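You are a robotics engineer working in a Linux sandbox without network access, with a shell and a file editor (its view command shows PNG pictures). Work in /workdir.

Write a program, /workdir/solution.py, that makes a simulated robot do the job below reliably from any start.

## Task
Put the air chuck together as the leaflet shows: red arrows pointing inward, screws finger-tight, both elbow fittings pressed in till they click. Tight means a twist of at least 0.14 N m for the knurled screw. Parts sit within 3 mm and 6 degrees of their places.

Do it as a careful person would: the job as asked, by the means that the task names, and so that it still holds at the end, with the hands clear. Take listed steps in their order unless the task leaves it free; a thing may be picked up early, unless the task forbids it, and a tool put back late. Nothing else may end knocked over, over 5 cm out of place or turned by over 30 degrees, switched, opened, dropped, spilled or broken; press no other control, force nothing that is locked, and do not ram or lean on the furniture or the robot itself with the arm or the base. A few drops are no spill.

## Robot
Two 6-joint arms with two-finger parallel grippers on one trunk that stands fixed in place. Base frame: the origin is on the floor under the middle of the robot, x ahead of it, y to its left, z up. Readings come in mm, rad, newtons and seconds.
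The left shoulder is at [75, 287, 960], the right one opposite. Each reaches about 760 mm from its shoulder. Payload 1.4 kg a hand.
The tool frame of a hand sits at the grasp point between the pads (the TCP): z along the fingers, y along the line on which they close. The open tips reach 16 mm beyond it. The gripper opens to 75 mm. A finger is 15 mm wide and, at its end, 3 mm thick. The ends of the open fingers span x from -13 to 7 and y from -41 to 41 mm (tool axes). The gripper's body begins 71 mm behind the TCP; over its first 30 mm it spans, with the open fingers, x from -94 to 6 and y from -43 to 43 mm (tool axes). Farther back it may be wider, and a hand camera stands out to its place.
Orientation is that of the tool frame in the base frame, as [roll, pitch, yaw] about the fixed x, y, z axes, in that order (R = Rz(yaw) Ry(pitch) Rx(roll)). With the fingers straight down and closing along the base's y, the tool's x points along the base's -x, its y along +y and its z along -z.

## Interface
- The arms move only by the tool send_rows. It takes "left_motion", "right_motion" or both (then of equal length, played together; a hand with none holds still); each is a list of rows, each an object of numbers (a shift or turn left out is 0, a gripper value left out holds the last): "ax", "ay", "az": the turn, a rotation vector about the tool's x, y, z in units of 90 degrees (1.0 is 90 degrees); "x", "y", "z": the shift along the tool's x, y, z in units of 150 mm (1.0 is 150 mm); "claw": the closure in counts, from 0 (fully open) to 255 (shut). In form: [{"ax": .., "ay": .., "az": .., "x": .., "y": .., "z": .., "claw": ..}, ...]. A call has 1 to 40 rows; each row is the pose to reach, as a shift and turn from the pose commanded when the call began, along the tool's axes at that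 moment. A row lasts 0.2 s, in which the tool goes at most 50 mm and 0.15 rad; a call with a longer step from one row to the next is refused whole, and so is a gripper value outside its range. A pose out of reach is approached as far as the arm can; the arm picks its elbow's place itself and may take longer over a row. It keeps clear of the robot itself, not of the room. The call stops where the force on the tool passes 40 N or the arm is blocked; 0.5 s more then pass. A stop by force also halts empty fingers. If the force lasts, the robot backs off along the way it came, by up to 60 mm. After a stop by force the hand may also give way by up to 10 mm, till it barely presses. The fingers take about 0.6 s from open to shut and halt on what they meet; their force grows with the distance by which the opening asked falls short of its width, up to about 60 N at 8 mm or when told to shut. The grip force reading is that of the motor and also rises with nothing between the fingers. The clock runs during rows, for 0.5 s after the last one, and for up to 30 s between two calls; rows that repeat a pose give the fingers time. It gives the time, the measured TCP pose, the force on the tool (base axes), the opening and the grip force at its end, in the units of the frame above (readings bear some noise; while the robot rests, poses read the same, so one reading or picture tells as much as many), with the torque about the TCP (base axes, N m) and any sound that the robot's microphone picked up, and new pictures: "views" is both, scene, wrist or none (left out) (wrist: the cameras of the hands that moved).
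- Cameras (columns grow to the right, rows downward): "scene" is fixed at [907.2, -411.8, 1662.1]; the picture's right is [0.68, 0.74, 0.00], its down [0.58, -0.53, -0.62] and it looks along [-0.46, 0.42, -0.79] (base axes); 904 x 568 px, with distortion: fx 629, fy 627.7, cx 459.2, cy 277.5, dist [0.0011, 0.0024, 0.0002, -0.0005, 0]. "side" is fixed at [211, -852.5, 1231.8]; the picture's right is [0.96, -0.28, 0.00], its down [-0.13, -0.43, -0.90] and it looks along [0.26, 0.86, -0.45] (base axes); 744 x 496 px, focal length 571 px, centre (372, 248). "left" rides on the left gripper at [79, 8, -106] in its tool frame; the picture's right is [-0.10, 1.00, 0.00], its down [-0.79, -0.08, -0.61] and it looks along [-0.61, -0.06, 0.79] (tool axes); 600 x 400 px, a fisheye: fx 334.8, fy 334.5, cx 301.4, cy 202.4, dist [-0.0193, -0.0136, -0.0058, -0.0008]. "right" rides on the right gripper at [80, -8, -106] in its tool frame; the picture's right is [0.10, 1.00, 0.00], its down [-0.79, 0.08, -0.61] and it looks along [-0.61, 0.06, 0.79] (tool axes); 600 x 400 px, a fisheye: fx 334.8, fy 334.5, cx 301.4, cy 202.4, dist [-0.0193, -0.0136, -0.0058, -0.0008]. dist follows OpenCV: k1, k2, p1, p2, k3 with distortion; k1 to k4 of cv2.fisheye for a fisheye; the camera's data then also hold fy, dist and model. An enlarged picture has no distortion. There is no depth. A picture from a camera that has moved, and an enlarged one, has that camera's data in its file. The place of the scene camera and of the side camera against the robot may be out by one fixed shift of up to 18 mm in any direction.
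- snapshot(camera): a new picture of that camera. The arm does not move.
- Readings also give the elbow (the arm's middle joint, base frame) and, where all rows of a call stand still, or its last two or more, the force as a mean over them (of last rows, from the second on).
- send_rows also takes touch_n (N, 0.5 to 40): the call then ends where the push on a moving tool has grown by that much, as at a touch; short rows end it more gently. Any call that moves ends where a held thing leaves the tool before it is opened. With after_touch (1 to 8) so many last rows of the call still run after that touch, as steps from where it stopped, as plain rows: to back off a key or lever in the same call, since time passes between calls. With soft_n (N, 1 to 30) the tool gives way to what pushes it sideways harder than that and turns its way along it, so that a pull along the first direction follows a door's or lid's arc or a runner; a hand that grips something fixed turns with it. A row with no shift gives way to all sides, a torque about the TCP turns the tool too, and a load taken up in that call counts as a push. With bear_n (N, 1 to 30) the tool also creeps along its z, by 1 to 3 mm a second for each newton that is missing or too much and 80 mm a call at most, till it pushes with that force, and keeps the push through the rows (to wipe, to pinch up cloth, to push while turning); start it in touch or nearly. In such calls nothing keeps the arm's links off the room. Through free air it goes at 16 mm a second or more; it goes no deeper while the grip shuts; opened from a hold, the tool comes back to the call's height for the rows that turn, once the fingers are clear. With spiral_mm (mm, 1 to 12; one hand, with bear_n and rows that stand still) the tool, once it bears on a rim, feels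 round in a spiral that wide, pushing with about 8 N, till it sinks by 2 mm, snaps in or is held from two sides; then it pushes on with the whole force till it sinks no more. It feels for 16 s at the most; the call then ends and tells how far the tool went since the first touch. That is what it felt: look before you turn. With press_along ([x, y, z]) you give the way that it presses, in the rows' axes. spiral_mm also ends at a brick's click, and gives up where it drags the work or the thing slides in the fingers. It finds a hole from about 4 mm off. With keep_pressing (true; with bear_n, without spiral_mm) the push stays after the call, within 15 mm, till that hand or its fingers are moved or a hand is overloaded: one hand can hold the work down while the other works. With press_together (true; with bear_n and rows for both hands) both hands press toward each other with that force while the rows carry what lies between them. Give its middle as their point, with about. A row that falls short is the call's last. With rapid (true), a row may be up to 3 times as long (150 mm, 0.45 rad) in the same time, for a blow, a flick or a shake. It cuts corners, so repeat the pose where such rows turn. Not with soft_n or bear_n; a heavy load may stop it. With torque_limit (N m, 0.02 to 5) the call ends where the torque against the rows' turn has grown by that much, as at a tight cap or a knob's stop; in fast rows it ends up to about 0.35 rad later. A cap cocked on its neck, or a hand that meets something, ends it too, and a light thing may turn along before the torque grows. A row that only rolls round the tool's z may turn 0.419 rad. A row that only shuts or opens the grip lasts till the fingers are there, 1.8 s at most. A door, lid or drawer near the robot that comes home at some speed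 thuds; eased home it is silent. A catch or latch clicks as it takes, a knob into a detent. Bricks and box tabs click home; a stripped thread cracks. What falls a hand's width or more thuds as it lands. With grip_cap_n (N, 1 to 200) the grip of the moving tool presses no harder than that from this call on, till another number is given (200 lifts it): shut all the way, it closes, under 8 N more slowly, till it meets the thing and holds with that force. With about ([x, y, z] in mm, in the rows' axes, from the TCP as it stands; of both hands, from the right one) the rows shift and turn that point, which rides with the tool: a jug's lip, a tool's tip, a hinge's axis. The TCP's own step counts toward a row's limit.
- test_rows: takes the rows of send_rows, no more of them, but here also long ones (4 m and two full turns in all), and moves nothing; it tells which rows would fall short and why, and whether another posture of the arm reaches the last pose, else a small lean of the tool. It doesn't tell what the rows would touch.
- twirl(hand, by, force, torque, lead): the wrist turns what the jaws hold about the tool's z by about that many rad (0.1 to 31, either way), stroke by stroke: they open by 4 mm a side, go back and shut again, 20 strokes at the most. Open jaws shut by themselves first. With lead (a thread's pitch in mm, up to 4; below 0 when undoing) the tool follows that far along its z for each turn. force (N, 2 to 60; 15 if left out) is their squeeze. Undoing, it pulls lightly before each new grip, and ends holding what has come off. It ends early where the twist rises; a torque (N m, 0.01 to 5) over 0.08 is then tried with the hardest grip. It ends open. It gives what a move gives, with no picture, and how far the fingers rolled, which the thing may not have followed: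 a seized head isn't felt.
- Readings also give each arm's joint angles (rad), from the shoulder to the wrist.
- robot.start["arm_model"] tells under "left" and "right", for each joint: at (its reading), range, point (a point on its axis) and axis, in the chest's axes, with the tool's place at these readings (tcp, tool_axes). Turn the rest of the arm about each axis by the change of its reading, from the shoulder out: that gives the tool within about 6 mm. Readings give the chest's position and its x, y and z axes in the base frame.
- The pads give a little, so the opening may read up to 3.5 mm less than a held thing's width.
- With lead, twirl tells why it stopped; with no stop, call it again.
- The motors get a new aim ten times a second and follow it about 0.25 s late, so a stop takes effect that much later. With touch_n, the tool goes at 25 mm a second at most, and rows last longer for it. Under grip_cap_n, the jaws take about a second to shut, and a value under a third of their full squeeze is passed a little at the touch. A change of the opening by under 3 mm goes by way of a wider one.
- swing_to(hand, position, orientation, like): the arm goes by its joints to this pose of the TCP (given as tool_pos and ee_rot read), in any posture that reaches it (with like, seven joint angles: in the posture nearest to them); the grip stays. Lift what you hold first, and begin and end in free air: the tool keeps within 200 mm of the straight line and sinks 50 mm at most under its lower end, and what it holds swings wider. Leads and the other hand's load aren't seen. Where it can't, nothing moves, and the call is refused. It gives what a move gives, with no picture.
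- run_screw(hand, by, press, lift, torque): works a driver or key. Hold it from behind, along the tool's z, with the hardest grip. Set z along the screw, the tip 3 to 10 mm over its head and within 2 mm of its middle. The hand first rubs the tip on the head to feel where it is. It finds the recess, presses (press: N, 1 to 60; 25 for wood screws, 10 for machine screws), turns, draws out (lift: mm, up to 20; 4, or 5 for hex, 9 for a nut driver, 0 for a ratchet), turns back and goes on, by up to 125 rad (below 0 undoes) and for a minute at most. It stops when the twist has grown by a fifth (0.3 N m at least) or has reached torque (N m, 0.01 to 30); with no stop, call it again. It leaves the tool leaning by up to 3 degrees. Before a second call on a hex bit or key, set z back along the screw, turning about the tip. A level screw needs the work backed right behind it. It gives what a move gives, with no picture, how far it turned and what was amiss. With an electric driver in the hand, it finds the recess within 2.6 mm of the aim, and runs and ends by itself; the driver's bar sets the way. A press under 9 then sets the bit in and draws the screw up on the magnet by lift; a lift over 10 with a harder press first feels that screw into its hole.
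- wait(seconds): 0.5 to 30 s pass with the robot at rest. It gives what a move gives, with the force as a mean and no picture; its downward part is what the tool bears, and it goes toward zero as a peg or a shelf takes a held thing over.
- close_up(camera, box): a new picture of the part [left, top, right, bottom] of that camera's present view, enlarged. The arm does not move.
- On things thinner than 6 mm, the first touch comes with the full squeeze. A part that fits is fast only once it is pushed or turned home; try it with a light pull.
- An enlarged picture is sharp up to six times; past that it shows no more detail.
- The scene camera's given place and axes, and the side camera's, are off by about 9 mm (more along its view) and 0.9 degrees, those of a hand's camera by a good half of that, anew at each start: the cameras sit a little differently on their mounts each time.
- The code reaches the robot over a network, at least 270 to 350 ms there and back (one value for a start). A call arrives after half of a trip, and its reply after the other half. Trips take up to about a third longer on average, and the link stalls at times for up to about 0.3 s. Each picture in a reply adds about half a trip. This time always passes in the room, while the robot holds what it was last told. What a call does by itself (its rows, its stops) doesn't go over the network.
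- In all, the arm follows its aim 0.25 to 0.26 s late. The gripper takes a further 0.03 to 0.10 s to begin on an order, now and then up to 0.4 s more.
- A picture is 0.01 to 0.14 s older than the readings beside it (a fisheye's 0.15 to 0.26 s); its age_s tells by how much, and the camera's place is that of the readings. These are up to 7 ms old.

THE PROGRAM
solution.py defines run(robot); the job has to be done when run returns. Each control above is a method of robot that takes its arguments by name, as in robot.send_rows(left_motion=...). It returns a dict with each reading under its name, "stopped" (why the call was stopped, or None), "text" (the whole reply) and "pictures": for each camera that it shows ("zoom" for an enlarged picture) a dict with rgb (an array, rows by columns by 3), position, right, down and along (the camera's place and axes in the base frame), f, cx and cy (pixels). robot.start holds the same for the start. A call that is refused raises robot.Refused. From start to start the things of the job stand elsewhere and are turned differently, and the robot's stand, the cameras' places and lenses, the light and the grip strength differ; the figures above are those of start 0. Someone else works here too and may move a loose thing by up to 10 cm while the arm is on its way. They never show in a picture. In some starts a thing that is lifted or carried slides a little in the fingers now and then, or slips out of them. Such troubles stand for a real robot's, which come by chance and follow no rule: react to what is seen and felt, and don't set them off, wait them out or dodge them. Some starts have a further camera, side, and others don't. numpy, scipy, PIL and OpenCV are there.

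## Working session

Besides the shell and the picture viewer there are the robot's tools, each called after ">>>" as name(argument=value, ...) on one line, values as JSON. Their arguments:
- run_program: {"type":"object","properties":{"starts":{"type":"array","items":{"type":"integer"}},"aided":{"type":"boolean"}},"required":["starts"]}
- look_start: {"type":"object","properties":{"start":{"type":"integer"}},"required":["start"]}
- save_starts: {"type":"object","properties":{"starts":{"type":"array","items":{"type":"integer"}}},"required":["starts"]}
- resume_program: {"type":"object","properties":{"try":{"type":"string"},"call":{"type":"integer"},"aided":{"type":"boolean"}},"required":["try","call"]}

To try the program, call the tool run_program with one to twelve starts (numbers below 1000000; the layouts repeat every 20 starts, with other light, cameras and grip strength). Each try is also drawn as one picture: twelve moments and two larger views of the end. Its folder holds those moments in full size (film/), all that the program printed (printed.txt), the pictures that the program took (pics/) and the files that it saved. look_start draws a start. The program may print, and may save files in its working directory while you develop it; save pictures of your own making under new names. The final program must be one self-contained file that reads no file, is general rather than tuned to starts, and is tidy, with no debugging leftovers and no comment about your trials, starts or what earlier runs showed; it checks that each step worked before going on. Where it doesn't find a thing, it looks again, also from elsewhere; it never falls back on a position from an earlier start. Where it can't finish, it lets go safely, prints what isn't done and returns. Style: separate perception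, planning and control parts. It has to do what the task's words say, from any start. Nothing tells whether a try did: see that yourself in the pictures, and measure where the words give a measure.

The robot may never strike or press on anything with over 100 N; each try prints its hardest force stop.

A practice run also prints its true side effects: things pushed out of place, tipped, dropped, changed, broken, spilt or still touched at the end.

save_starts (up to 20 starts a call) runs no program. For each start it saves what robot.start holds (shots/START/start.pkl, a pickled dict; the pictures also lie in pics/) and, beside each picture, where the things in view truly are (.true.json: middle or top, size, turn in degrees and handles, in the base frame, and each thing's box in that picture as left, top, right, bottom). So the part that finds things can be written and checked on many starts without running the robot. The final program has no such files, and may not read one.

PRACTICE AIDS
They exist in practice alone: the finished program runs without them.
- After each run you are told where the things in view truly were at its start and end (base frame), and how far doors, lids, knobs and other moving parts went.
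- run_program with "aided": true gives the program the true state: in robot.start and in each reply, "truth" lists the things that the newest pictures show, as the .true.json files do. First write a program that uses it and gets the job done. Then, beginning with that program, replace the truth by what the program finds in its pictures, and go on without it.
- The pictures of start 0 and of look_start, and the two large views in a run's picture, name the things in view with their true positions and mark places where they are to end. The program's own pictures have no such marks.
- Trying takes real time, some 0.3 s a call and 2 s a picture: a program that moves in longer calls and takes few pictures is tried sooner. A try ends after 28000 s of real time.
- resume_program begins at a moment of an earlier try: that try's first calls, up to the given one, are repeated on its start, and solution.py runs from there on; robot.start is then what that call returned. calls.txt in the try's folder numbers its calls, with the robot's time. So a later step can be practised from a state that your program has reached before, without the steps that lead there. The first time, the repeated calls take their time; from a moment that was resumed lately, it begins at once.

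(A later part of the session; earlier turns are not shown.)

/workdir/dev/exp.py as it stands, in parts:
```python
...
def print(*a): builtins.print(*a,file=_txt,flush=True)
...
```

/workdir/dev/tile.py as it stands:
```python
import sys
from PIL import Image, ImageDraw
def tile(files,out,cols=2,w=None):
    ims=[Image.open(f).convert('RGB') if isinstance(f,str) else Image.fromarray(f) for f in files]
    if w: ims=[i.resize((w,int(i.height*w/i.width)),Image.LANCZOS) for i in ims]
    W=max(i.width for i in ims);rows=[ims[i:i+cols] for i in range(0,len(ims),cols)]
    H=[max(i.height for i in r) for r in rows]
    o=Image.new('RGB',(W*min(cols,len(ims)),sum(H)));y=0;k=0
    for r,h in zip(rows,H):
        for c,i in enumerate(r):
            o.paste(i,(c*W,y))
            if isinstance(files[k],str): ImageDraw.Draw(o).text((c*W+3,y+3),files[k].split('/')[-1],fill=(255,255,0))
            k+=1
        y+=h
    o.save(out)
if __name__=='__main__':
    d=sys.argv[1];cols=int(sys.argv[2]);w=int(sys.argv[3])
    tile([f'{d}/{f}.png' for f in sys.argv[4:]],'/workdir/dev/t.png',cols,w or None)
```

```bash
cd /workdir; for r in 167 170; do echo "== $r"; grep -E "FAILURE|LOST|seek |confirm [0-9]|RESULT|FORCED|PLAN|survey \(|TEXT" runs/029_start$r/log.txt | grep -v "shot" | cut -c1-210 | sed -n 5,42p; done
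```

```text
== 167
[52 151] FAILURE the held thing left the tool
[52 151] LOST spring [408.67 297.53 789.42] 0.0 
[56 164] seek spring [408.54 297.5  799.42] 70 1.05/1.04 [408. 298. 764.] [ 0.   -0.01  1.  ]
[58 174]  confirm 1.02/0.98 60 [408.99 295.93 767.78] [-0.01 -0.    1.  ] moved [ 0.89 -2.05  3.5 ]
[58 174] PLAN spring left True tilt 52 hd 55 -29 [ 0.  0. 13.] 16 spare 7.0 2.7 up [-0. -0.  1.] [0. 0. 1.]
[88 262] RESULT spring 0 ok real 231
[88 262] PLAN spring left False tilt 8 hd -0 -0 [ 0.  0. 13.] 16 spare 7.0 7.0 up [-0.  0.  1.] [-0.  0.  1.]
[99 299] FORCED DROP spring 0.4 [431.26 222.83 790.85]
[101 302] FAILURE the held thing left the tool
[101 302] LOST spring [432.16 221.91 791.1 ] 0.0 
[105 311] seek spring [432.33 221.94 801.1 ] 70
[107 319] seek spring [432.33 221.94 801.1 ] 120
[109 327] seek spring [432.33 221.94 801.1 ] 120
[111 336] seek spring [432.33 221.94 801.1 ] 170
[111 336] PLAN spring left False tilt 20 hd 0 -0 [ 0.  0. 13.] 16 spare 7.0 7.0 up [-0. -0.  1.] [0. 0. 1.]
[128 380] PLAN spring right True tilt 40 hd -0 86 [ 0.  0. 13.] 16 spare 7.0 2.7 up [0. 0. 1.] [ 0. -0.  1.]
[158 462] RESULT spring 0.4 ok real 320
[160 465] survey ('slide', 0.77, 429.0, 238.0, 757.0, 4) ('slide', 0.76, 429.0, 186.0, 758.0, -3) ('ring', 0.97, 626.0, 251.0, 752.0, 0) ('piston', 0.5, 668.0, 410.0, 738.0, 0) ('cover', 0.76, 629.0, -216.0, 75
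[163 472] survey ('slide', 0.77, 429.0, 238.0, 757.0, 4) ('slide', 0.76, 429.0, 186.0, 758.0, -3) ('ring', 0.97, 626.0, 251.0, 752.0, 0) ('piston', 0.5, 668.0, 410.0, 738.0, 0) ('cover', 0.76, 629.0, -216.0, 75
[165 476] survey ('slide', 0.77, 429.0, 238.0, 757.0, 4) ('slide', 0.76, 429.0, 186.0, 758.0, -3) ('ring', 0.97, 626.0, 251.0, 752.0, 0) ('piston', 0.5, 668.0, 410.0, 738.0, 0) ('cover', 0.76, 629.0, -216.0, 75
[167 480] survey ('slide', 0.77, 429.0, 238.0, 757.0, 4) ('slide', 0.76, 429.0, 186.0, 758.0, -3) ('ring', 0.97, 626.0, 251.0, 752.0, 0) ('piston', 0.5, 668.0, 410.0, 738.0, 0) ('cover', 0.76, 629.0, -216.0, 75
[169 484] survey ('slide', 0.77, 429.0, 238.0, 757.0, 4) ('slide', 0.76, 429.0, 186.0, 758.0, -3) ('ring', 0.97, 626.0, 251.0, 752.0, 0) ('piston', 0.5, 668.0, 410.0, 738.0, 0) ('cover', 0.76, 629.0, -216.0, 75
[171 489] survey ('slide', 0.77, 429.0, 238.0, 757.0, 4) ('slide', 0.76, 429.0, 186.0, 758.0, -3) ('ring', 0.97, 626.0, 251.0, 752.0, 0) ('piston', 0.5, 668.0, 410.0, 738.0, 0) ('cover', 0.76, 629.0, -216.0, 75
[174 498] seek spring [563.75   0.     0.  ] 110
[176 508] seek spring [380   0   0] 110
[178 515] seek spring [700   0   0] 110
[181 526] seek spring [563.75 200.     0.  ] 110
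[183 533] seek spring [380 200   0] 110 1.00/0.99 [431. 192. 774.] [-0.09 -0.63  0.78]
[185 545]  confirm 0.77/0.40 60 [430.44 189.61 775.83] [-0.01 -0.72  0.7 ] moved [-0.25 -2.73  2.31]
[187 553] seek spring [700 200   0] 110
[190 562] seek spring [ 563.75 -200.      0.  ] 110
[192 569] seek spring [ 380 -200    0] 110
[194 576] seek spring [ 700 -200    0] 110
[197 586] seek spring [563.75 400.     0.  ] 110
[199 592] seek spring [380 400   0] 110
[201 599] seek spring [700 400   0] 110
[204 610] seek spring [ 563.75 -400.      0.  ] 110
[206 617] seek spring [ 380 -400    0] 110
== 170
[49 148] survey ('slide', 0.91, 444.0, 242.0, 757.0, 12) ('slide', 0.84, 451.0, 191.0, 756.0, 4) ('ring', 0.79, 621.0, 216.0, 750.0, 0) ('piston', 0.57, 592.0, 397.0, 739.0, 0) ('cover', 0.87, 629.0, -223.0, 74
[49 148] PLAN spring left True tilt 52 hd -45 -30 [ 0.  0. 13.] 16 spare 7.0 2.7 up [-0. -0.  1.] [-0.  0.  1.]
[59 174] FORCED DROP spring 0 [475.55 301.14 786.51]
[61 177] FAILURE the held thing left the tool
[61 177] LOST spring [475.07 300.94 786.25] 0.0 
[65 187] seek spring [474.99 301.08 796.25] 70 1.05/1.04 [476. 302. 768.] [ 0.   -0.01  1.  ]
[67 198]  confirm 1.03/1.00 60 [476.56 299.93 768.45] [-0.  0.  1.] moved [ 0.76 -1.7   0.9 ]
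[67 198] PLAN spring left True tilt 40 hd -0 -20 [ 0.  0. 13.] 16 spare 7.0 4.0 up [-0.  0.  1.] [0. 0. 1.]
[93 270] RESULT spring 0 ok real 243
[93 270] PLAN spring left False tilt 8 hd 0 -0 [ 0.  0. 13.] 16 spare 7.0 7.0 up [-0. -0.  1.] [-0.  0.  1.]
[101 300] FORCED DROP spring 0.4 [437.79 221.86 789.84]
[103 304] FAILURE the held thing left the tool
[103 304] LOST spring [437.88 221.64 789.94] 0.0 
[107 312] seek spring [437.95 221.75 799.94] 70 0.91/0.73 [444. 204. 759.] [-0.28  0.96  0.02] 0.91/0.73 [444. 204. 759.] [ 0.28 -0.96 -0.02]
[109 324]  confirm 0.84/0.80 60 [437.76 199.09 765.9 ] [ 0.11  0.98 -0.16] moved [-6.1  -4.68  6.69]
[111 335] seek spring [437.95 221.75 799.94] 120 1.01/0.98 [439. 204. 767.] [ 0.1  -0.86  0.5 ] 1.01/0.98 [440. 204. 766.] [-0.1   0.86 -0.51] 0.84/0.67 [438. 198. 778.] [-0.24 -0.13  0.96]
[113 348]  confirm 0.90/0.84 52 [438.44 197.26 764.58] [-0.04 -0.85  0.53] moved [-0.91 -6.8  -2.31]
[115 358] seek spring [437.95 221.75 799.94] 120 1.00/0.94 [436. 204. 777.] [-0.13 -0.57  0.81] 0.96/0.88 [440. 204. 768.] [-0.59  0.76  0.28] 0.95/0.88 [440. 204. 768.] [ 0.59 -0.76 -0.28]
[117 370]  confirm 0.87/0.83 57 [438.63 198.1  764.38] [-0.04 -0.76  0.65] moved [  2.78  -5.96 -12.31]
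[119 381] seek spring [437.95 221.75 799.94] 170 0.87/0.82 [442. 205. 765.] [ 0.2  -0.98  0.01] 0.87/0.82 [442. 205. 764.] [-0.2   0.98 -0.01]
[121 392]  confirm 0.67/0.56 34 [438.99 195.89 761.02] [-0.12 -0.99 -0.03] moved [-2.64 -8.89 -3.99]
[121 392] PLAN spring left False tilt 20 hd 0 -0 [ 0.  0. 13.] 16 spare 7.0 7.0 up [-0. -0.  1.] [0. 0. 1.]
[135 434] PLAN spring right True tilt 40 hd -0 85 [ 0.  0. 13.] 16 spare 7.0 2.7 up [0. 0. 1.] [-0. -0.  1.]
[162 507] RESULT spring 0.4 ok real 362
[164 510] survey ('slide', 0.91, 444.0, 242.0, 757.0, 12) ('slide', 0.84, 451.0, 191.0, 756.0, 4) ('ring', 0.79, 621.0, 216.0, 750.0, 0) ('piston', 0.57, 592.0, 397.0, 739.0, 0) ('cover', 0.87, 629.0, -223.0, 7
[167 517] survey ('slide', 0.91, 444.0, 242.0, 757.0, 12) ('slide', 0.84, 451.0, 191.0, 756.0, 4) ('ring', 0.79, 621.0, 216.0, 750.0, 0) ('piston', 0.57, 592.0, 397.0, 739.0, 0) ('cover', 0.87, 629.0, -223.0, 7
[169 520] survey ('slide', 0.91, 444.0, 242.0, 757.0, 12) ('slide', 0.84, 451.0, 191.0, 756.0, 4) ('ring', 0.79, 621.0, 216.0, 750.0, 0) ('piston', 0.57, 592.0, 397.0, 739.0, 0) ('cover', 0.87, 629.0, -223.0, 7
[171 524] survey ('slide', 0.91, 444.0, 242.0, 757.0, 12) ('slide', 0.84, 451.0, 191.0, 756.0, 4) ('ring', 0.79, 621.0, 216.0, 750.0, 0) ('piston', 0.57, 592.0, 397.0, 739.0, 0) ('cover', 0.87, 629.0, -223.0, 7
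[173 529] survey ('slide', 0.91, 444.0, 242.0, 757.0, 12) ('slide', 0.84, 451.0, 191.0, 756.0, 4) ('ring', 0.79, 621.0, 216.0, 750.0, 0) ('piston', 0.57, 592.0, 397.0, 739.0, 0) ('cover', 0.87, 629.0, -223.0, 7
[175 533] survey ('slide', 0.91, 444.0, 242.0, 757.0, 12) ('slide', 0.84, 451.0, 191.0, 756.0, 4) ('ring', 0.79, 621.0, 216.0, 750.0, 0) ('piston', 0.57, 592.0, 397.0, 739.0, 0) ('cover', 0.87, 629.0, -223.0, 7
[178 543] seek spring [567.64   0.     0.  ] 110 1.02/0.99 [582.  -1. 776.] [-0.29 -0.08  0.95]
[180 552]  confirm 1.05/1.04 32 [594.51  -1.25 765.64] [-0.07 -0.14  0.99] moved [ 12.06   0.04 -10.2 ]
[182 562] seek spring [380   0   0] 110
[184 570] seek spring [700   0   0] 110 1.05/1.04 [592.  -5. 769.] [-0.  0.  1.]
[186 579]  confirm 1.05/1.04 30 [590.58   3.8  767.2 ] [-0.02 -0.    1.  ] moved [-1.35  8.83 -1.74]
[189 592] seek spring [567.64 200.     0.  ] 110
[191 596] seek spring [380 200   0] 110 0.82/0.72 [441. 206. 760.] [-0.07 -0.02  1.  ]
[193 604]  confirm 0.31/0.21 51 [451.49 205.16 765.74] [-0.08  0.01  1.  ] moved [10.04 -0.39  5.78]
```

```bash
cd /workdir && cat dev/T | head -30; grep -E "shot [0-9]+ (seek|confirm)" runs/029_start167/log.txt | head -16 | tr '\n' ';'; echo; grep -E "shot [0-9]+ (seek|confirm)" runs/029_start170/log.txt | head -12| tr '\n' ';'
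```

```text
#!/usr/bin/env python
# T cols width run:n,n ...
import sys;sys.path.insert(0,'/workdir/dev')
from tile import tile
F=[]
for a in sys.argv[3:]:
    r,ns=a.split(':');F+=['/workdir/runs/%s/s%03d.jpg'%(r,int(n)) for n in ns.split(',')]
tile(F,'/workdir/dev/t.png',int(sys.argv[1]),int(sys.argv[2]))
[56 164]    shot 6 seek;[58 174]    shot 7 confirm;[105 311]    shot 17 seek;[107 319]    shot 18 seek;[109 327]    shot 19 seek;[111 336]    shot 20 seek;[174 498]    shot 36 seek;[176 508]    shot 37 seek;[178 515]    shot 38 seek;[181 526]    shot 39 seek;[183 533]    shot 40 seek;[185 545]    shot 41 confirm;[187 553]    shot 42 seek;[190 562]    shot 43 seek;[192 569]    shot 44 seek;[194 576]    shot 45 seek;
[65 187]    shot 9 seek;[67 198]    shot 10 confirm;[107 312]    shot 19 seek;[109 324]    shot 20 confirm;[111 335]    shot 21 seek;[113 348]    shot 22 confirm;[115 358]    shot 23 seek;[117 370]    shot 24 confirm;[119 381]    shot 25 seek;[121 392]    shot 26 confirm;[178 543]    shot 41 seek;[180 552]    shot 42 confirm;
```

```bash
cd /workdir && dev/T 3 520 029_start167:17,18,19 029_start170:19,20,22
```

```text
(no output)
```

View /workdir/dev/t.png

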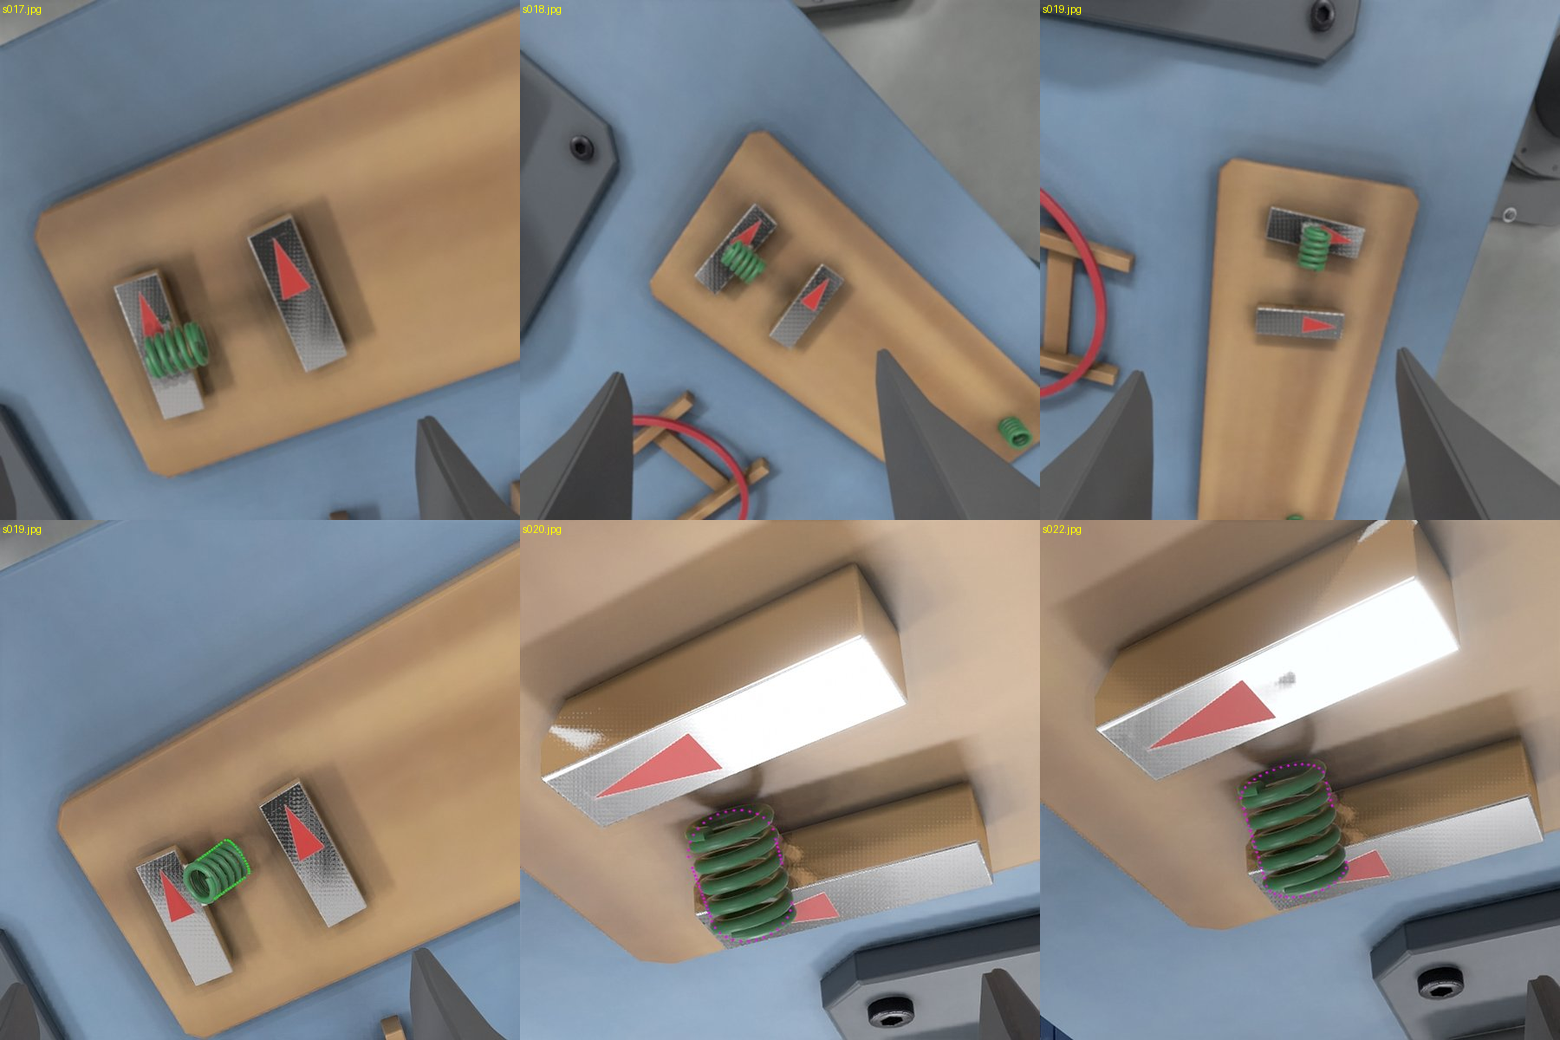

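```bash
cd /workdir && cat > dev/dr.py <<'EOF'
import sys,glob,re
for d in sorted(glob.glob('/workdir/runs/%s*'%sys.argv[1])):
    cur=None
    for l in open(d+'/log.txt'):
        t=l.split('] ',1)[-1].strip()
        if t.startswith(('FORCED DROP','LOST')) and (cur is None): cur=[d[-3:],l.split(']')[0][1:],t.replace('FORCED DROP ','')[:40]]
        elif cur is not None:
            if t.startswith('seek'): cur.append('s' if '/' in t else 's0')
            elif t.startswith('confirm'): cur.append('c'+t.split()[1]+'(z%s)'%re.findall(r'[-\d.]+',t.split('] [')[1].split(']')[0])[2])
            elif t.startswith('PLAN'): cur.append('P'+('!' if 'True' in t else '')+'(%s)'%t.split('up [')[1].split(']')[0].split()[2])
            elif t.startswith('FAILURE') and 'left the tool' not in t: cur.append('F:'+t[8:34])
            elif t.startswith(('RESULT','=== SEAT')):
                s=' '.join(cur);print(s[:330],'=>',t.split()[3] if t.startswith('RESULT') else '');cur=None
EOF
python dev/dr.py 029
```

```text
162 49 136 elbow 0 [ 383.93 -355.58  788.05] s c0.79/0.74(z1.) P!(1.) => ok
162 95 263 elbow 0.3 [ 430.89 -333.96  798.72] s c0.88/0.86(z0.01) P(0.) P!(0.) => ok
162 214 591 block 0 [ 409.06 -220.01  790.11] s0 s c0.87/0.78(z1.) P!(1.) => ok
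162 258 730 block 0.3 [ 456.98 -234.46  800.28] s c0.87/0.79(z1.) P!(1.) => ok
162 301 845 block 0.6 [ 500.33 -205.24  813.29] s c0.94/0.88(z1.) P!(1.) => ok
162 344 960 screw 0 [ 466.9  -201.47  774.33] s c0.82/0.75(z1.) P!(1.) => ok
163 53 153 cover 0 [ 633.88 -273.69  776.84] s c0.84/0.78(z1.) P!(1.) => ok
163 98 286 screw 0 [ 435.77 -211.24  774.  ] s c0.62/0.54(z-0.06) s c0.78/0.59(z-0.09) s c0.65/0.52(z-0.03) s c0.65/0.53(z-0.03) P!(1.) => ok
163 292 868 screw 0.3 [ 512.81 -300.48  789.05] s c0.62/0.57(z0.01) s c0.64/0.60(z-0.06) s c0.66/0.63(z0.03) s c0.62/0.44(z-0.03) P!(1.) => ok
163 477 1418 elbow 0 [ 400.46 -380.31  789.64] s c0.74/0.66(z1.) P!(1.) => ok
163 521 1538 elbow 0 [ 403.79 -433.48  788.88] s c0.75/0.68(z1.) P!(1.) => ok
163 569 1666 block 0.15 [ 397.46 -186.22  791.26] s c0.90/0.85(z1.) P!(1.) => ok
164 49 145 spring 0 [402.54 284.68 789.05] s c1.03/0.99(z1.) P!(1.) => ok
164 97 276 spring 0.4 [432.48 213.01 787.73] s c0.93/0.67(z1.) P(1.) P!(1.) => ok
164 166 473 spring 0 [417.65 391.77 787.54] s c1.03/1.00(z1.) P!(1.) => ok
164 212 602 piston 0 [604.07 402.93 760.44] s c0.88/0.80(z1.) P!(1.) => ok
164 261 730 slide 0 [412.77 169.72 786.49] s c0.97/0.66(z1.) P!(1.) F:the slide is not in its pl P!(1.) F:the slide is not in its pl P!(1.) => ok
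164 383 1026 slide 0.35 [465.64 152.73 795.44] s c0.41/0.35(z1.) s0 s c0.41/0.31(z0.99) s c0.65/0.59(z0.9) s c0.31/0.28(z-0.94) s c0.92/0.50(z-0.09) s s c0.64/0.37(z-0.23) s c1.02/0.88(z0.9) P!(0.9) => ok
164 501 1526 ring 0 [607.48 223.36 779.04] s c0.97/0.91(z1.) P!(1.) => ok
165 47 141 elbow 0 [ 389.37 -350.25  786.21] s c0.71/0.68(z1.) P!(1.) => ok
165 98 288 elbow 0.3 [ 438.88 -324.38  805.62] s c0.84/0.76(z0.01) P(0.) P!(0.) => ok
165 189 550 block 0 [ 385.98 -168.83  788.7 ] s c0.84/0.77(z1.) P!(1.) => ok
165 233 672 block 0.3 [ 442.7  -194.4   800.73] s c0.88/0.85(z0.04) P(0.) P!(1.) => ok
165 293 854 block 0.6 [ 501.83 -131.26  816.49] s c0.72/0.51(z0.04) P(0.) F:something is in the way be F:no grip takes the block to s c0.40/0.29(z0.99) s c0.72/0.43(z-0.01) s c0.84/0.64(z0.01) P(0.) F:something is in the way be F:no grip takes the block to s c0.84/0.71(z-0.05) P(-0.) F:something is in the way be F:no grip takes  => FAIL
165 483 1759 screw 0 [ 442.89 -184.7   775.97] s c0.85/0.81(z1.) P!(1.) => ok
166 47 151 cover 0 [ 610.29 -260.92  780.73] s c0.89/0.85(z1.) P!(1.) => ok
166 95 293 screw 0 [ 442.88 -173.54  776.55] s c0.84/0.81(z1.) P!(1.) => ok
166 253 766 screw 0.3 [ 497.35 -203.29  788.89] s0 s0 s c0.78/0.75(z0.01) P(0.) P!(0.) => ok
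166 434 1334 elbow 0 [ 404.46 -344.88  791.09] s c0.72/0.66(z1.) P!(1.) => ok
166 488 1476 elbow 0 [ 404.69 -395.01  789.6 ] s c0.74/0.66(z1.) P!(1.) => ok
166 536 1611 block 0.15 [ 403.81 -151.92  792.45] s c0.91/0.85(z1.) P!(1.) => ok
167 50 148 spring 0 [408.58 296.73 789.37] s c1.02/0.98(z1.) P!(1.) => ok
167 99 299 spring 0.4 [431.26 222.83 790.85] s0 s0 s0 s0 P(1.) P!(1.) => ok
167 219 653 piston 0 [664.67 408.61 757.22] s c0.76/0.69(z1.) P!(1.) F:the piston is not seen at  s0 s c0.81/0.72(z0.96) P!(1.) F:something is in the way be P!(1.) F:something is in the way be P!(1.) F:the piston is not seen at  s0 s c0.40/0.31(z1.) s c0.64/0.58(z0.96) P!(1.) F:the piston is not seen at  s0 s c0.12/0.11(z0.99) s => FAIL
167 555 1756 slide 0 [427.43 175.2  783.4 ] s c0.68/0.41(z-1.) s c0.67/0.49(z-1.) s c0.31/0.60(z1.) s0 P!(1.) F:the slide is not where it  P!(1.) F:the slide is not where it  P!(1.) F:the slide is not where it  P!(1.) F:the slide is not where it  P!(1.) F:the slide is not where it  P!(1.) F:the slide is not where it  P!(1.) F:th => ok
167 687 2372 slide 0.35 [425.18 128.28 784.65] s c0.97/0.88(z1.) P!(1.) F:the slide is not seen at i s0 s0 s0 s0 s0 s c0.62/0.34(z-0.09) s c0.98/0.79(z0.98) P!(1.) F:the slide is not seen at i s0 s0 s c0.28/0.19(z-1.) s c0.41/0.03(z-1.) s c0.31/0.52(z0.99) s c0.57/0.23(z-0.1) s s c0.49/0.21(z-0.96) s0 s c0.49/0.15(z-0.95) s0 s0  => FAIL
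167 890 3459 ring 0 [621.82 248.96 776.69] s c0.83/0.78(z1.) P!(1.) => ok
168 47 139 elbow 0 [ 393.1  -345.02  789.24] s c0.82/0.78(z0.01) P(0.) P!(0.) => ok
168 107 328 elbow 0.3 [ 444.92 -321.27  798.57] s c0.75/0.65(z0.01) P(0.) P!(0.) => ok
168 242 681 block 0 [ 372.86 -166.42  790.08] s c0.78/0.75(z1.) P!(1.) => ok
168 287 803 LOST block [ 377.33 -211.9   789.32] 0.2 s c0.75/0.72(z1.) P!(1.) s c0.82/0.78(z1.) P!(1.) => ok
168 345 976 block 0.6 [ 501.84 -140.32  815.03] s c0.87/0.72(z0.) P(0.) P!(1.) => ok
168 405 1142 screw 0 [ 425.96 -176.33  775.87] s c0.78/0.74(z1.) P!(1.) s0 s0 s c0.54/0.22(z-0.18) s c0.80/0.79(z-1.) P(-1.) P(0.) P!(0.) => ok
169 49 148 cover 0 [ 647.41 -231.8   782.48] s c0.79/0.75(z1.) P!(1.) => ok
169 90 274 screw 0 [ 449.28 -166.4   776.7 ] s c0.79/0.77(z1.) P!(1.) => ok
169 239 739 screw 0.3 [ 508.14 -196.76  791.01] s c0.58/0.49(z-1.) s c0.60/0.52(z-1.) s c0.84/0.80(z1.) P!(1.) => ok
169 425 1294 elbow 0 [ 414.77 -340.56  790.89] s c0.73/0.65(z1.) P!(1.) => ok
169 475 1430 elbow 0 [ 420.07 -388.93  789.34] s c0.76/0.70(z1.) P!(1.) => ok
169 533 1580 block 0.15 [ 411.03 -147.7   793.96] s c0.90/0.84(z1.) P!(1.) F:the block is not where it  s c0.91/0.82(z1.) P!(1.) => ok
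170 59 174 spring 0 [475.55 301.14 786.51] s c1.03/1.00(z1.) P!(1.) => ok
170 101 300 spring 0.4 [437.79 221.86 789.84] s c0.84/0.80(z-0.16) s c0.90/0.84(z0.53) s c0.87/0.83(z0.65) s c0.67/0.56(z-0.03) P(1.) P!(1.) => ok
170 224 698 piston 0 [593.75 394.54 761.83] s c0.82/0.74(z1.) P!(1.) F:the piston is not seen at  s0 s c0.42/0.33(z1.) s c0.81/0.78(z0.96) P!(1.) F:the piston is not seen at  s c0.42/0.33(z1.) s c0.40/0.33(z1.) s c0.77/0.73(z0.96) P!(1.) F:the piston is not seen at  s0 s c0.40/0.32(z1.) s c0.80/0.74(z0.96) P!(1.) F:the piston is => FAIL
170 603 2004 slide 0 [455.18 184.3  785.4 ] s c0.98/0.70(z1.) P!(1.) => ok
170 661 2168 slide 0.35 [443.76 165.02 783.55] s c0.98/0.77(z1.) P(1.) P!(1.) F:the slide is not seen at i s c0.18/0.16(z-0.99) s c0.53/0.10(z-0.01) s c0.61/0.50(z0.03) s c1.16/0.60(z-1.) s c0.46/0.11(z-0.03) s0 s c0.19/0.05(z0.88) s c0.65/0.27(z-0.3) s0 s c0.32/0.23(z-0.) s0 s c0.55/0.42(z-0.93) s c0.11/0.08(z-0.07) s0 s0 s0 s0 => FAIL
170 797 2955 ring 0 [621.62 212.41 777.8 ] s c0.98/0.93(z1.) P!(1.) => ok
171 48 134 elbow 0 [ 374.35 -341.5   787.27] s c0.76/0.71(z1.) P!(1.) => ok
171 94 261 elbow 0.3 [ 423.71 -315.76  799.21] s0 s0 s0 s0 s0 s0 s0 s0 s0 s c0.34/0.21(z-0.17) s0 s0 s0 s0 s0 s0 s0 s0 s0 => FAIL
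171 202 790 block 0 [ 442.85 -221.12  787.73] s c0.90/0.83(z1.) P!(1.) => ok
171 248 904 block 0.3 [ 439.88 -221.03  800.31] s c0.88/0.85(z0.) P(0.) P!(1.) => ok
171 311 1093 block 0.6 [ 495.72 -188.8   815.37] s c0.47/0.36(z1.) s c0.56/0.42(z1.) s c0.75/0.74(z1.) P!(1.) => ok
171 364 1256 screw 0 [ 446.05 -181.85  773.27] s c0.54/0.51(z-1.) s c0.74/0.69(z1.) P!(1.) => ok
172 47 150 cover 0 [ 611.03 -262.88  778.36] s c0.83/0.79(z1.) P!(1.) => ok
172 87 278 screw 0 [ 474.04 -199.08  773.81] s c0.86/0.80(z1.) P!(1.) => ok
172 243 746 screw 0.3 [ 528.65 -216.57  790.4 ] s c0.81/0.78(z0.02) P(0.) P!(0.) => ok
172 410 1267 elbow 0 [ 399.57 -361.8   791.51] s c0.77/0.73(z1.) P!(1.) => ok
172 456 1392 elbow 0 [ 392.97 -410.37  791.03] s c0.78/0.70(z1.) P!(1.) => ok
172 504 1522 block 0.15 [ 435.46 -208.28  793.02] s c0.87/0.72(z1.) P!(1.) => ok
176 49 144 spring 0 [444.47 281.61 791.02] s c1.03/1.00(z1.) P!(1.) F:the spring is not where it s c1.03/1.00(z1.) P!(1.) => ok
176 119 358 spring 0.4 [459.15 203.63 790.3 ] s c0.98/0.97(z0.07) P(0.1) P!(1.) F:the spring is not where it s c1.04/1.01(z1.) P!(1.) F:stopped in row 26 (right h F:stopped in row 28 (right h P!(1.) => ok
176 256 783 spring 0 [461.85 390.61 786.93] s c1.03/1.00(z1.) P!(1.) => ok
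176 307 918 piston 0 [664.41 354.73 754.65] s c0.80/0.72(z1.) P!(1.) => ok
176 352 1035 slide 0 [444.35 163.17 789.22] s c1.00/0.91(z1.) P!(1.) => ok
176 406 1176 slide 0.35 [501.05 126.37 799.21] s c0.89/0.76(z1.) P(1.) P!(1.) => ok
176 475 1362 ring 0 [640.68 167.52 777.57] s c0.82/0.67(z1.) P!(1.) => ok
```

```bash
cd /workdir && awk '/FORCED DROP spring 0.4/,/RESULT spring 0.4/' runs/029_start176/log.txt | grep -v "shot\|nudge\|trim" | cut -c1-200 | sed -n 18,90p
```

```text
[131 421]  grasp off [-0.08 -0.54  0.29] [ 0.17 -0.03 -0.05]
[132 423]  gripped 13.6
[133 426]    follow left err [-0.08  1.07 -0.45 -4.48 -0.03 -0.34] way [-1.   -1.   -1.    1.   -1.   -0.72] run [ -0.28 -75.9  -25.97  99.11  -0.     0.28]
[134 434]    follow left err [  0.81  -2.07  -3.69  -2.78   0.87 -10.75] way [ 1.    1.    0.45 -1.    1.   -1.  ] run [  -0.    305.66    1.45  -87.4  1412.54   -1.2 ]
[135 436]    follow left err [ 1.3  -5.35 -3.18 17.25  5.1   6.55] way [ 1.    1.    0.96 -1.    1.    1.  ] run [  4.75  35.48  -0.04 -28.58   2.09  12.38]
[136 438]  set down [ 1.29 -1.09  6.6  -0.35  0.95 -0.04]
[140 444]    follow left err [-0.77  5.86 -1.13 -9.22  0.07 -2.45] way [ 0.01 -1.   -1.    1.    0.    0.41] run [  0.01 -81.31  -9.28  87.94   0.01   0.41]
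[140 444] route cost 1.40
[140 444] PLAN spring right True tilt 40 hd 0 81 [ 0.  0. 13.] 16 spare 7.0 2.7 up [0. 0. 1.] [-0. -0.  1.]
[141 456]    follow left err [-2.02 -3.62 -2.19 -6.59 -2.58  0.31] way [-1. -1.  1. -1. -1.  1.] run [-1062.79  -922.52   458.5    -13.89  -589.51  1444.84]
[142 461]    follow right err [ 0.23 -1.81  4.27  4.68 -0.97  3.42] way [ 1.    1.    1.   -1.    0.99  1.  ] run [ 893.98  551.03   22.42 -828.85   -0.01  755.56]
[143 461]  look spring share 0.00 60 moved [ 2. -6.  0.] yaw 0.0
[143 461] FAILURE the spring is not where it was
[144 465]    follow right err [ 1.25  2.82  1.56 -1.18  3.86  3.94] way [ 1.   -1.   -1.    1.    0.97  0.97] run [  0.06 -75.83 -56.92 132.    -0.03  -0.03]
[145 470]    follow right err [ 0.1  -3.74 -3.26 -2.33 -3.25 -2.35] way [-1. -1.  1.  1. -1. -1.] run [-889.84 -469.48   59.37  688.7  -527.27 -762.72]
[145 470]  watch from [387.25 -17.83 931.92] 59.99999999999999 5.700000000000017
[146 475]    follow left err [-1.02  0.91  3.58 -8.18  2.86 -5.23] way [ 1.    0.98  1.   -1.   -1.    1.  ] run [  -0.     -0.02    5.1    -6.1   -98.98 1686.4 ]
[147 475] seek spring [386.32   1.39 749.52] 70 1.05/1.04 [389.   9. 750.] [ 0. -0.  1.]
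[147 475]  watch from [389.33  51.4  836.09] -105.0 24.30000000000001
[148 484]    follow left err [-0.27  1.16  0.83  1.7  -2.13 -0.29] way [-1.  1.  1. -1. -1. -1.] run [  -54.7      4.68   587.26  -572.37  -306.88 -2903.97]
[149 484]  confirm 1.04/1.01 60 [388.77   6.48 752.56] [ 0.   -0.03  1.  ] moved [ 0.11 -2.17  2.69]
[149 484] route cost 1.68
[149 484] PLAN spring right True tilt 40 hd -0 81 [ 0.  0. 13.] 16 spare 5.5 2.7 up [ 0. -0.  1.] [-0. -0.  1.]
[150 497]    follow left err [-0.17 -6.04 -3.43 -4.28 -3.74 -0.7 ] way [-1. -1.  1. -1.  1.  1.] run [-584.74 -596.68  270.09   -4.04  405.11 1221.15]
[151 502]    follow right err [ 1.05  3.08 -6.78 14.73  3.18  0.17] way [ 1.    1.    1.   -1.    0.99  1.  ] run [ 880.39  543.44   23.8  -830.11   -0.01  764.61]
[152 502]  look spring share 1.01 60 moved [-2.29  3.    1.27] yaw 0.0
[153 505]    follow right err [-2.62 -2.54 -0.92  8.21 -0.41 -2.28] way [ 1.  1.  1. -1.  1.  1.] run [   8.65   73.2    29.56 -110.52    0.81    5.41]
[154 508]    follow right err [ 0.02 -4.54  7.26  0.21  0.55 -1.93] way [ 1.  1.  1. -1.  1.  1.] run [  3.09  67.71  18.03 -89.97   0.41   2.27]
[155 508]  look spring share 0.78 59 moved [ 0.44  1.32 -0.58] yaw 0.1
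[155 508]  grasp off [-1.64  3.39  1.52] [-0.21 -0.15  0.22]
[156 510]    follow right err [-0.32  5.73  2.59 -4.05  0.26 -0.46] way [ 1.   -1.   -0.39  1.    1.    1.  ] run [  0.   -17.59  -1.39  19.9    0.04   0.01]
[157 513]    follow right err [ 0.17 -0.5   2.28 -2.34  1.34 -0.26] way [ 1.    1.   -0.77 -1.    0.16  1.  ] run [  0.92  20.68   0.23 -14.93  -0.84   2.42]
[158 513]  look spring share 0.77 60 moved [ 1.97  0.08 -0.38] yaw 0.1
[158 513]  grasp off [-0.91  0.66  0.22] [-0.02  0.04  0.09]
[159 515]  gripped 13.6
[160 518]    follow right err [ 0.1   9.06 -2.2   2.22 -0.94 -2.18] way [ 1.   -1.   -1.    1.    0.41  1.  ] run [  0.71 -83.82 -22.34 105.05   0.25  -0.  ]
[161 527]    follow right err [  1.19  23.44  22.38 210.85  -9.1   24.22] way [-1. -1. -1. -1. -1. -1.] run [ -447.52   -94.12 -1343.26  -312.6      0.   -1657.51]
[161 527]  watch from [375.25 -14.67 880.64] -14.999999999999998 44.29999999999998
[162 532]    follow left err [-2.21 11.25 -3.74  5.64  3.45  3.74] way [ 1.    1.    1.   -1.    0.99  1.  ] run [  -0.    370.17   70.28 -875.21   -0.01   -0.  ]
[163 532]   register right share 0.78 301 corr [-4.32 -1.88 -1.24] [-0.39  0.46 -0.03]
[164 532]   register left share 0.85 491 corr [-1.51  2.87 -2.46] [ 0.13  0.1  -0.2 ]
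[164 532]  measure share 0.98 66 change [-2.13  0.16  1.32 -0.41  0.91 -0.01]
[165 535] ANCHOR right [ 0.   -1.59  3.11 -2.09  0.02  0.04]
[166 540]    follow right err [  0.91 -43.23  -0.03 340.08 -39.05  41.89] way [-0.96  1.    1.   -1.   -0.99 -0.96] run [   0.04   29.19   50.57 -398.3     0.01    0.04]
[166 540]  approach off [84.53 29.22] turn [  5.19 -17.42   1.55] height 23.9
[167 541] ANCHOR right [-0.82 -2.6   6.9  -3.79 -2.04  0.06]
[168 546]    follow right err [ -2.41 -36.07 -10.8  347.63 -49.4   42.02] way [-0.97  1.    1.   -1.    1.   -0.97] run [   0.03   43.95   20.57 -340.08   40.5     0.03]
[168 546]  approach off [84.28 29.61] turn [  4.81 -17.86   1.69] height 23.4
[169 547] ANCHOR right [ 0.18 -0.24 -0.3  -0.41 -0.14  0.05]
[170 552]    follow right err [  1.98 -50.9   19.05 327.52 -49.45  43.61] way [ 1.    1.    1.   -1.    1.   -0.96] run [   2.41   36.08   20.37 -347.63   49.49    0.04]
[170 552]  approach off [85.4  29.43] turn [  4.77 -17.78   1.69] height 22.6
[171 552]   register right share 0.80 402 corr [0.34 1.08 3.06] [ 0.45  0.17 -0.17]
[172 554] ANCHOR right [-0.42  1.78 -3.43  1.78 -0.07 -0.12]
[177 567]  landed [-36.21  77.47  16.86] [17.68  8.41 -1.22]
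[179 578]  swayed [-36.65  80.21   9.79] [22.82  6.47 -0.91]
[180 584] TEXT ['stops so far: 1, the hardest at 40 N', 'stopped in row 26 (right hand): the force on the tool passed its limit at 40 N (the readings are from after the stop)']
[180 584] FAILURE stopped in row 26 (right hand): the force on the tool passed its limit at 40 N (the readings are from after the stop); the commanded pose is now the measured one
[181 585] TEXT ['stops so far: 1, the hardest at 40 N']
[181 585] ANCHOR right [ -0.85   6.42 -15.66   3.43  -0.72   0.21]
[182 588] TEXT ['stops so far: 1, the hardest at 40 N']
[182 588]    follow right err [-3.11 -1.27 -2.28  5.6   2.27 -8.51] way [-1.   -1.    0.72  1.   -1.   -1.  ] run [  -1.33 -220.57    1.72   75.93  -13.9    -5.1 ]
[183 589] TEXT ['stops so far: 1, the hardest at 40 N']
[183 589] ANCHOR left [ 1.38 -0.22  0.46 -0.23  0.06  0.31]
[184 594] TEXT ['stops so far: 1, the hardest at 40 N']
[184 594]    follow left err [ 3.2  -3.23  0.4  -0.4  -0.26 -2.41] way [-1. -1.  1.  1. -1. -1.] run [-895.02 -378.48   18.81  874.66 -432.93 -490.04]
[185 599] TEXT ['stops so far: 1, the hardest at 40 N']
[185 599]    follow right err [  5.24  20.96  28.88 226.25  12.98  32.79] way [ 1.   -1.    0.88 -1.    1.    1.  ] run [  44.8   -92.74    0.16 -476.12  215.75    7.28]
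[185 599]  watch from [372.94 -19.47 879.89] -14.999999999999998 44.29999999999998
[186 605] TEXT ['stops so far: 1, the hardest at 40 N']
[186 605]    follow left err [ 0.25  2.92 -1.85  5.68  1.42  0.04] way [ 1.    1.    1.   -1.    0.99  1.  ] run [ 901.11  378.22   57.53 -872.92   -0.01  499.02]
[187 605]   register right share 0.77 267 corr [-3.8  -0.96 -1.07] [-0.27  0.54 -0.09]
[188 605]   register left share 0.86 472 corr [-1.68  3.31 -3.59] [ 0.19  0.18 -0.1 ]
[188 605]  measure share 0.96 69 change [-0.54 -0.01  0.19 -0.58  0.78 -0.01]
```

```bash
cd /workdir && awk '/FORCED DROP spring 0.4/,/RESULT spring 0.4/' runs/029_start176/log.txt | grep -v "nudge\|trim" | cut -c1-200 | sed -n '/^\[164 /,$p' | grep -E "shot|PLAN|FAIL|follow right|approach|INSP|set down" | cut -c1-130 | sed -n '1,2p;8,40p'; cat dev/S.py; cat dev/C.py
```

```text
[164 532]    shot 32 measure
[164 532]    shot 33 measure
[170 552]  approach off [85.4  29.43] turn [  4.77 -17.78   1.69] height 22.6
[180 584] FAILURE stopped in row 26 (right hand): the force on the tool passed its limit at 40 N (the readings are from after the 
[182 588]    follow right err [-3.11 -1.27 -2.28  5.6   2.27 -8.51] way [-1.   -1.    0.72  1.   -1.   -1.  ] run [  -1.33 -220.57
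[185 599]    follow right err [  5.24  20.96  28.88 226.25  12.98  32.79] way [ 1.   -1.    0.88 -1.    1.    1.  ] run [  44.8   
[188 605]    shot 34 measure
[188 605]    shot 35 measure
[190 613]    follow right err [ -2.14 -34.76  -4.72 361.38 -26.24  41.14] way [-1.  1.  1. -1. -1. -1.] run [   0.     25.     56.
[190 613]  approach off [86.35 34.78] turn [  6.4  -18.41   1.9 ] height 20.7
[192 619]    follow right err [ -1.18 -34.26  -3.22 359.78 -28.29  45.72] way [ 1.  1.  1. -1.  1. -1.] run [   2.14   34.76   16.
[192 619]  approach off [86.16 35.44] turn [  6.31 -18.65   2.24] height 20.1
[194 626]    follow right err [ -2.89 -42.33  11.57 347.41 -26.27  47.92] way [ 1.  1.  1. -1.  1. -1.] run [   4.72   34.25   15.
[194 626]  approach off [86.36 35.15] turn [  6.35 -18.49   2.29] height 19.7
[202 648] FAILURE stopped in row 28 (right hand): the force on the tool passed its limit at 40 N (the readings are from after the 
[204 652]    follow right err [-2.24 -3.64  8.6  -7.46  5.3  -6.44] way [-1. -1.  1.  1. -1. -1.] run [  -1.16 -237.62    6.62   6
[207 665]    follow right err [  0.95  13.43   3.13 -12.81  13.33  -5.28] way [ 1.  1.  1. -1.  1.  1.] run [   -0.      11.78  13
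[208 667]    follow right err [-1.7   7.18 -1.51 -3.31  0.29 -5.05] way [ 1.  1.  1. -1. -1.  1.] run [  2.73  19.3    6.52 -30.16
[209 669]  set down [ 1.38 -0.66  0.33 -0.22  0.03  0.08]
[213 675]    follow right err [ 0.57  3.83 -4.54 -2.79  5.28 -1.73] way [ 0.46 -1.   -1.    1.    0.    0.  ] run [  0.46 -86.18 -
[213 675] PLAN spring right True tilt 40 hd -0 81 [ 0.  0. 13.] 16 spare 7.0 2.7 up [ 0. -0.  1.] [-0. -0.  1.]
[214 684]    follow right err [-2.31 -1.48 -0.03 -2.56  8.67 -1.25] way [ 1. -1.  1. -1.  1.  1.] run [ 34.81 -71.51  56.11 -46.66
[215 684]    shot 36 look
[216 687]    follow right err [-0.23  4.93  1.24  1.06  8.57 -2.63] way [-0.84  1.    1.   -1.   -1.   -1.  ] run [  -1.84   67.41
[217 690]    follow right err [-3.66  4.36  1.19 -5.11  1.01  3.14] way [-1.  1.  1. -1. -1.  1.] run [ -4.78  60.86  15.78 -83.7 
[218 690]    shot 37 look
[219 692]    follow right err [-0.21  0.94 -4.89  4.22 -0.18  1.46] way [-1.   -1.   -1.    1.   -0.67  0.98] run [ -1.83 -17.53  
[220 694]    follow right err [-2.59 -0.31 -3.72  6.36 -0.39 -6.83] way [ 1.  1.  1. -1. -1. -1.] run [  9.65  15.32   3.25 -20.12
[221 694]    shot 38 look
[223 700]    follow right err [ 0.96 -1.38 -0.01 -8.1  -0.7  -3.13] way [ 0.96 -1.   -1.    1.   -0.84 -0.97] run [ -0.04 -83.69 -
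[224 707]    follow right err [ 1.23  2.61 -7.68 -1.64  3.09 -1.  ] way [-1.  1. -1.  1. -1. -1.] run [ -450.83   532.11 -1172.43 
[227 712]    shot 39 measure
[227 712]    shot 40 measure
[228 717]    follow right err [-1.13  3.38  4.02 -4.71  1.55 -1.1 ] way [-0.92  1.    1.   -1.   -0.97  1.  ] run [   0.08   36.69
[228 717]  approach off [-0.7   0.97] turn [ 0.21 -0.19  0.08] height 1.1
"""loads all src parts into this namespace, plus drawing helpers"""
import sys,glob,pickle,time,json,os
sys.path.insert(0,'/workdir/dev')
for _f in sorted(glob.glob('/workdir/src/*.py')): exec(compile(open(_f).read(),_f,'exec'))
from tile import tile
np.set_printoptions(precision=2,suppress=True,linewidth=200)
def say(*a,**k): print(*a,end=" ")
def shot(*a): pass
TRACE=[]
def bright(rgb,g=.7): return np.clip((rgb/255.)**g*255,0,255).astype('u1')
def draw(view,items,s=1,others=(),size=10,cols=[(0,255,0),(255,0,255),(0,255,255),(255,255,0)]):
    im=cv2.resize(bright(view.rgb),None,fx=s,fy=s,interpolation=cv2.INTER_CUBIC)
    for it,col in zip(items,cols*9):
        shape,T=it
        P,D,W=visible_edges(view,shape,T,[i for i in items if i is not it]+list(others))
        for u in view.project(apply(T,P)):
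            u=(u+.5)*s-.5;cv2.circle(im,(int(u[0]*16),int(u[1]*16)),size,col,-1,cv2.LINE_AA,4)
    return im
def load(run,tag=None):
    L=pickle.load(open(f'/workdir/runs/{run}/log.pkl','rb'))
    L=[e for e in L if tag is None or e['tag'].startswith(tag)]
    for e in L:
        if 'pic' in e: e['pic']['rgb']=cv2.imdecode(np.frombuffer(e['pic']['rgb'],np.uint8),-1)
    return L
def _mk(L):
    out=[]
    for n,w,T in L:
        if n=='Group': s=BODY
        elif n=='Gripper': s=Gripper(w)
        else: s=globals()[n]()
        out.append((s,T))
    return out
def views(run,tag=None,ns=None):
    out=[]
    for e in pickle.load(open(f'/workdir/runs/{run}/views.pkl','rb')):
        if (tag and e['tag']!=tag) or (ns and e['n'] not in ns): continue
        v=View(dict(rgb=cv2.imdecode(np.frombuffer(e['jpg'],np.uint8),-1),f=e['f'],cx=e['centre'][0]+.5,cy=e['centre'][1]+.5),e['camera'],_mk(e['blockers']))
        v.items,v.others,v.n=_mk(e['items']),_mk(e['others']),e['n'];out.append(v)
    return out
from S import *
def checkpoint(*a): pass
def _un(t):
    if not t: return None
    o=Thing([k for k in KINDS if k.name==t[0]][0],None);vars(o).update(t[1]);return o
def cell_of(path):
    s=pickle.load(open('/workdir/runs/'+path,'rb'));cell=Cell.__new__(Cell);vars(cell).update(s['cell']);hs=[]
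    for side,d in zip(('left','right'),s['hands']):
        h=Hand.__new__(Hand);h.side=side;h.model=ArmModel(side,d['mount']);h.model.values=d['values'];h.linkage=h.model.linkage
        for k,v in d.items():
            if k not in('mount','values','load'): setattr(h,k,v)
        h.load=_un(d['load']);hs.append(h)
    cell.left,cell.right=cell.hands=tuple(hs);hs[0].other,hs[1].other=hs[1],hs[0]
    cell.missing=[];cell.loose=[_un(t) for t in s['loose']];cell.fitted=[_un(t) for t in s['fitted']];return cell
```

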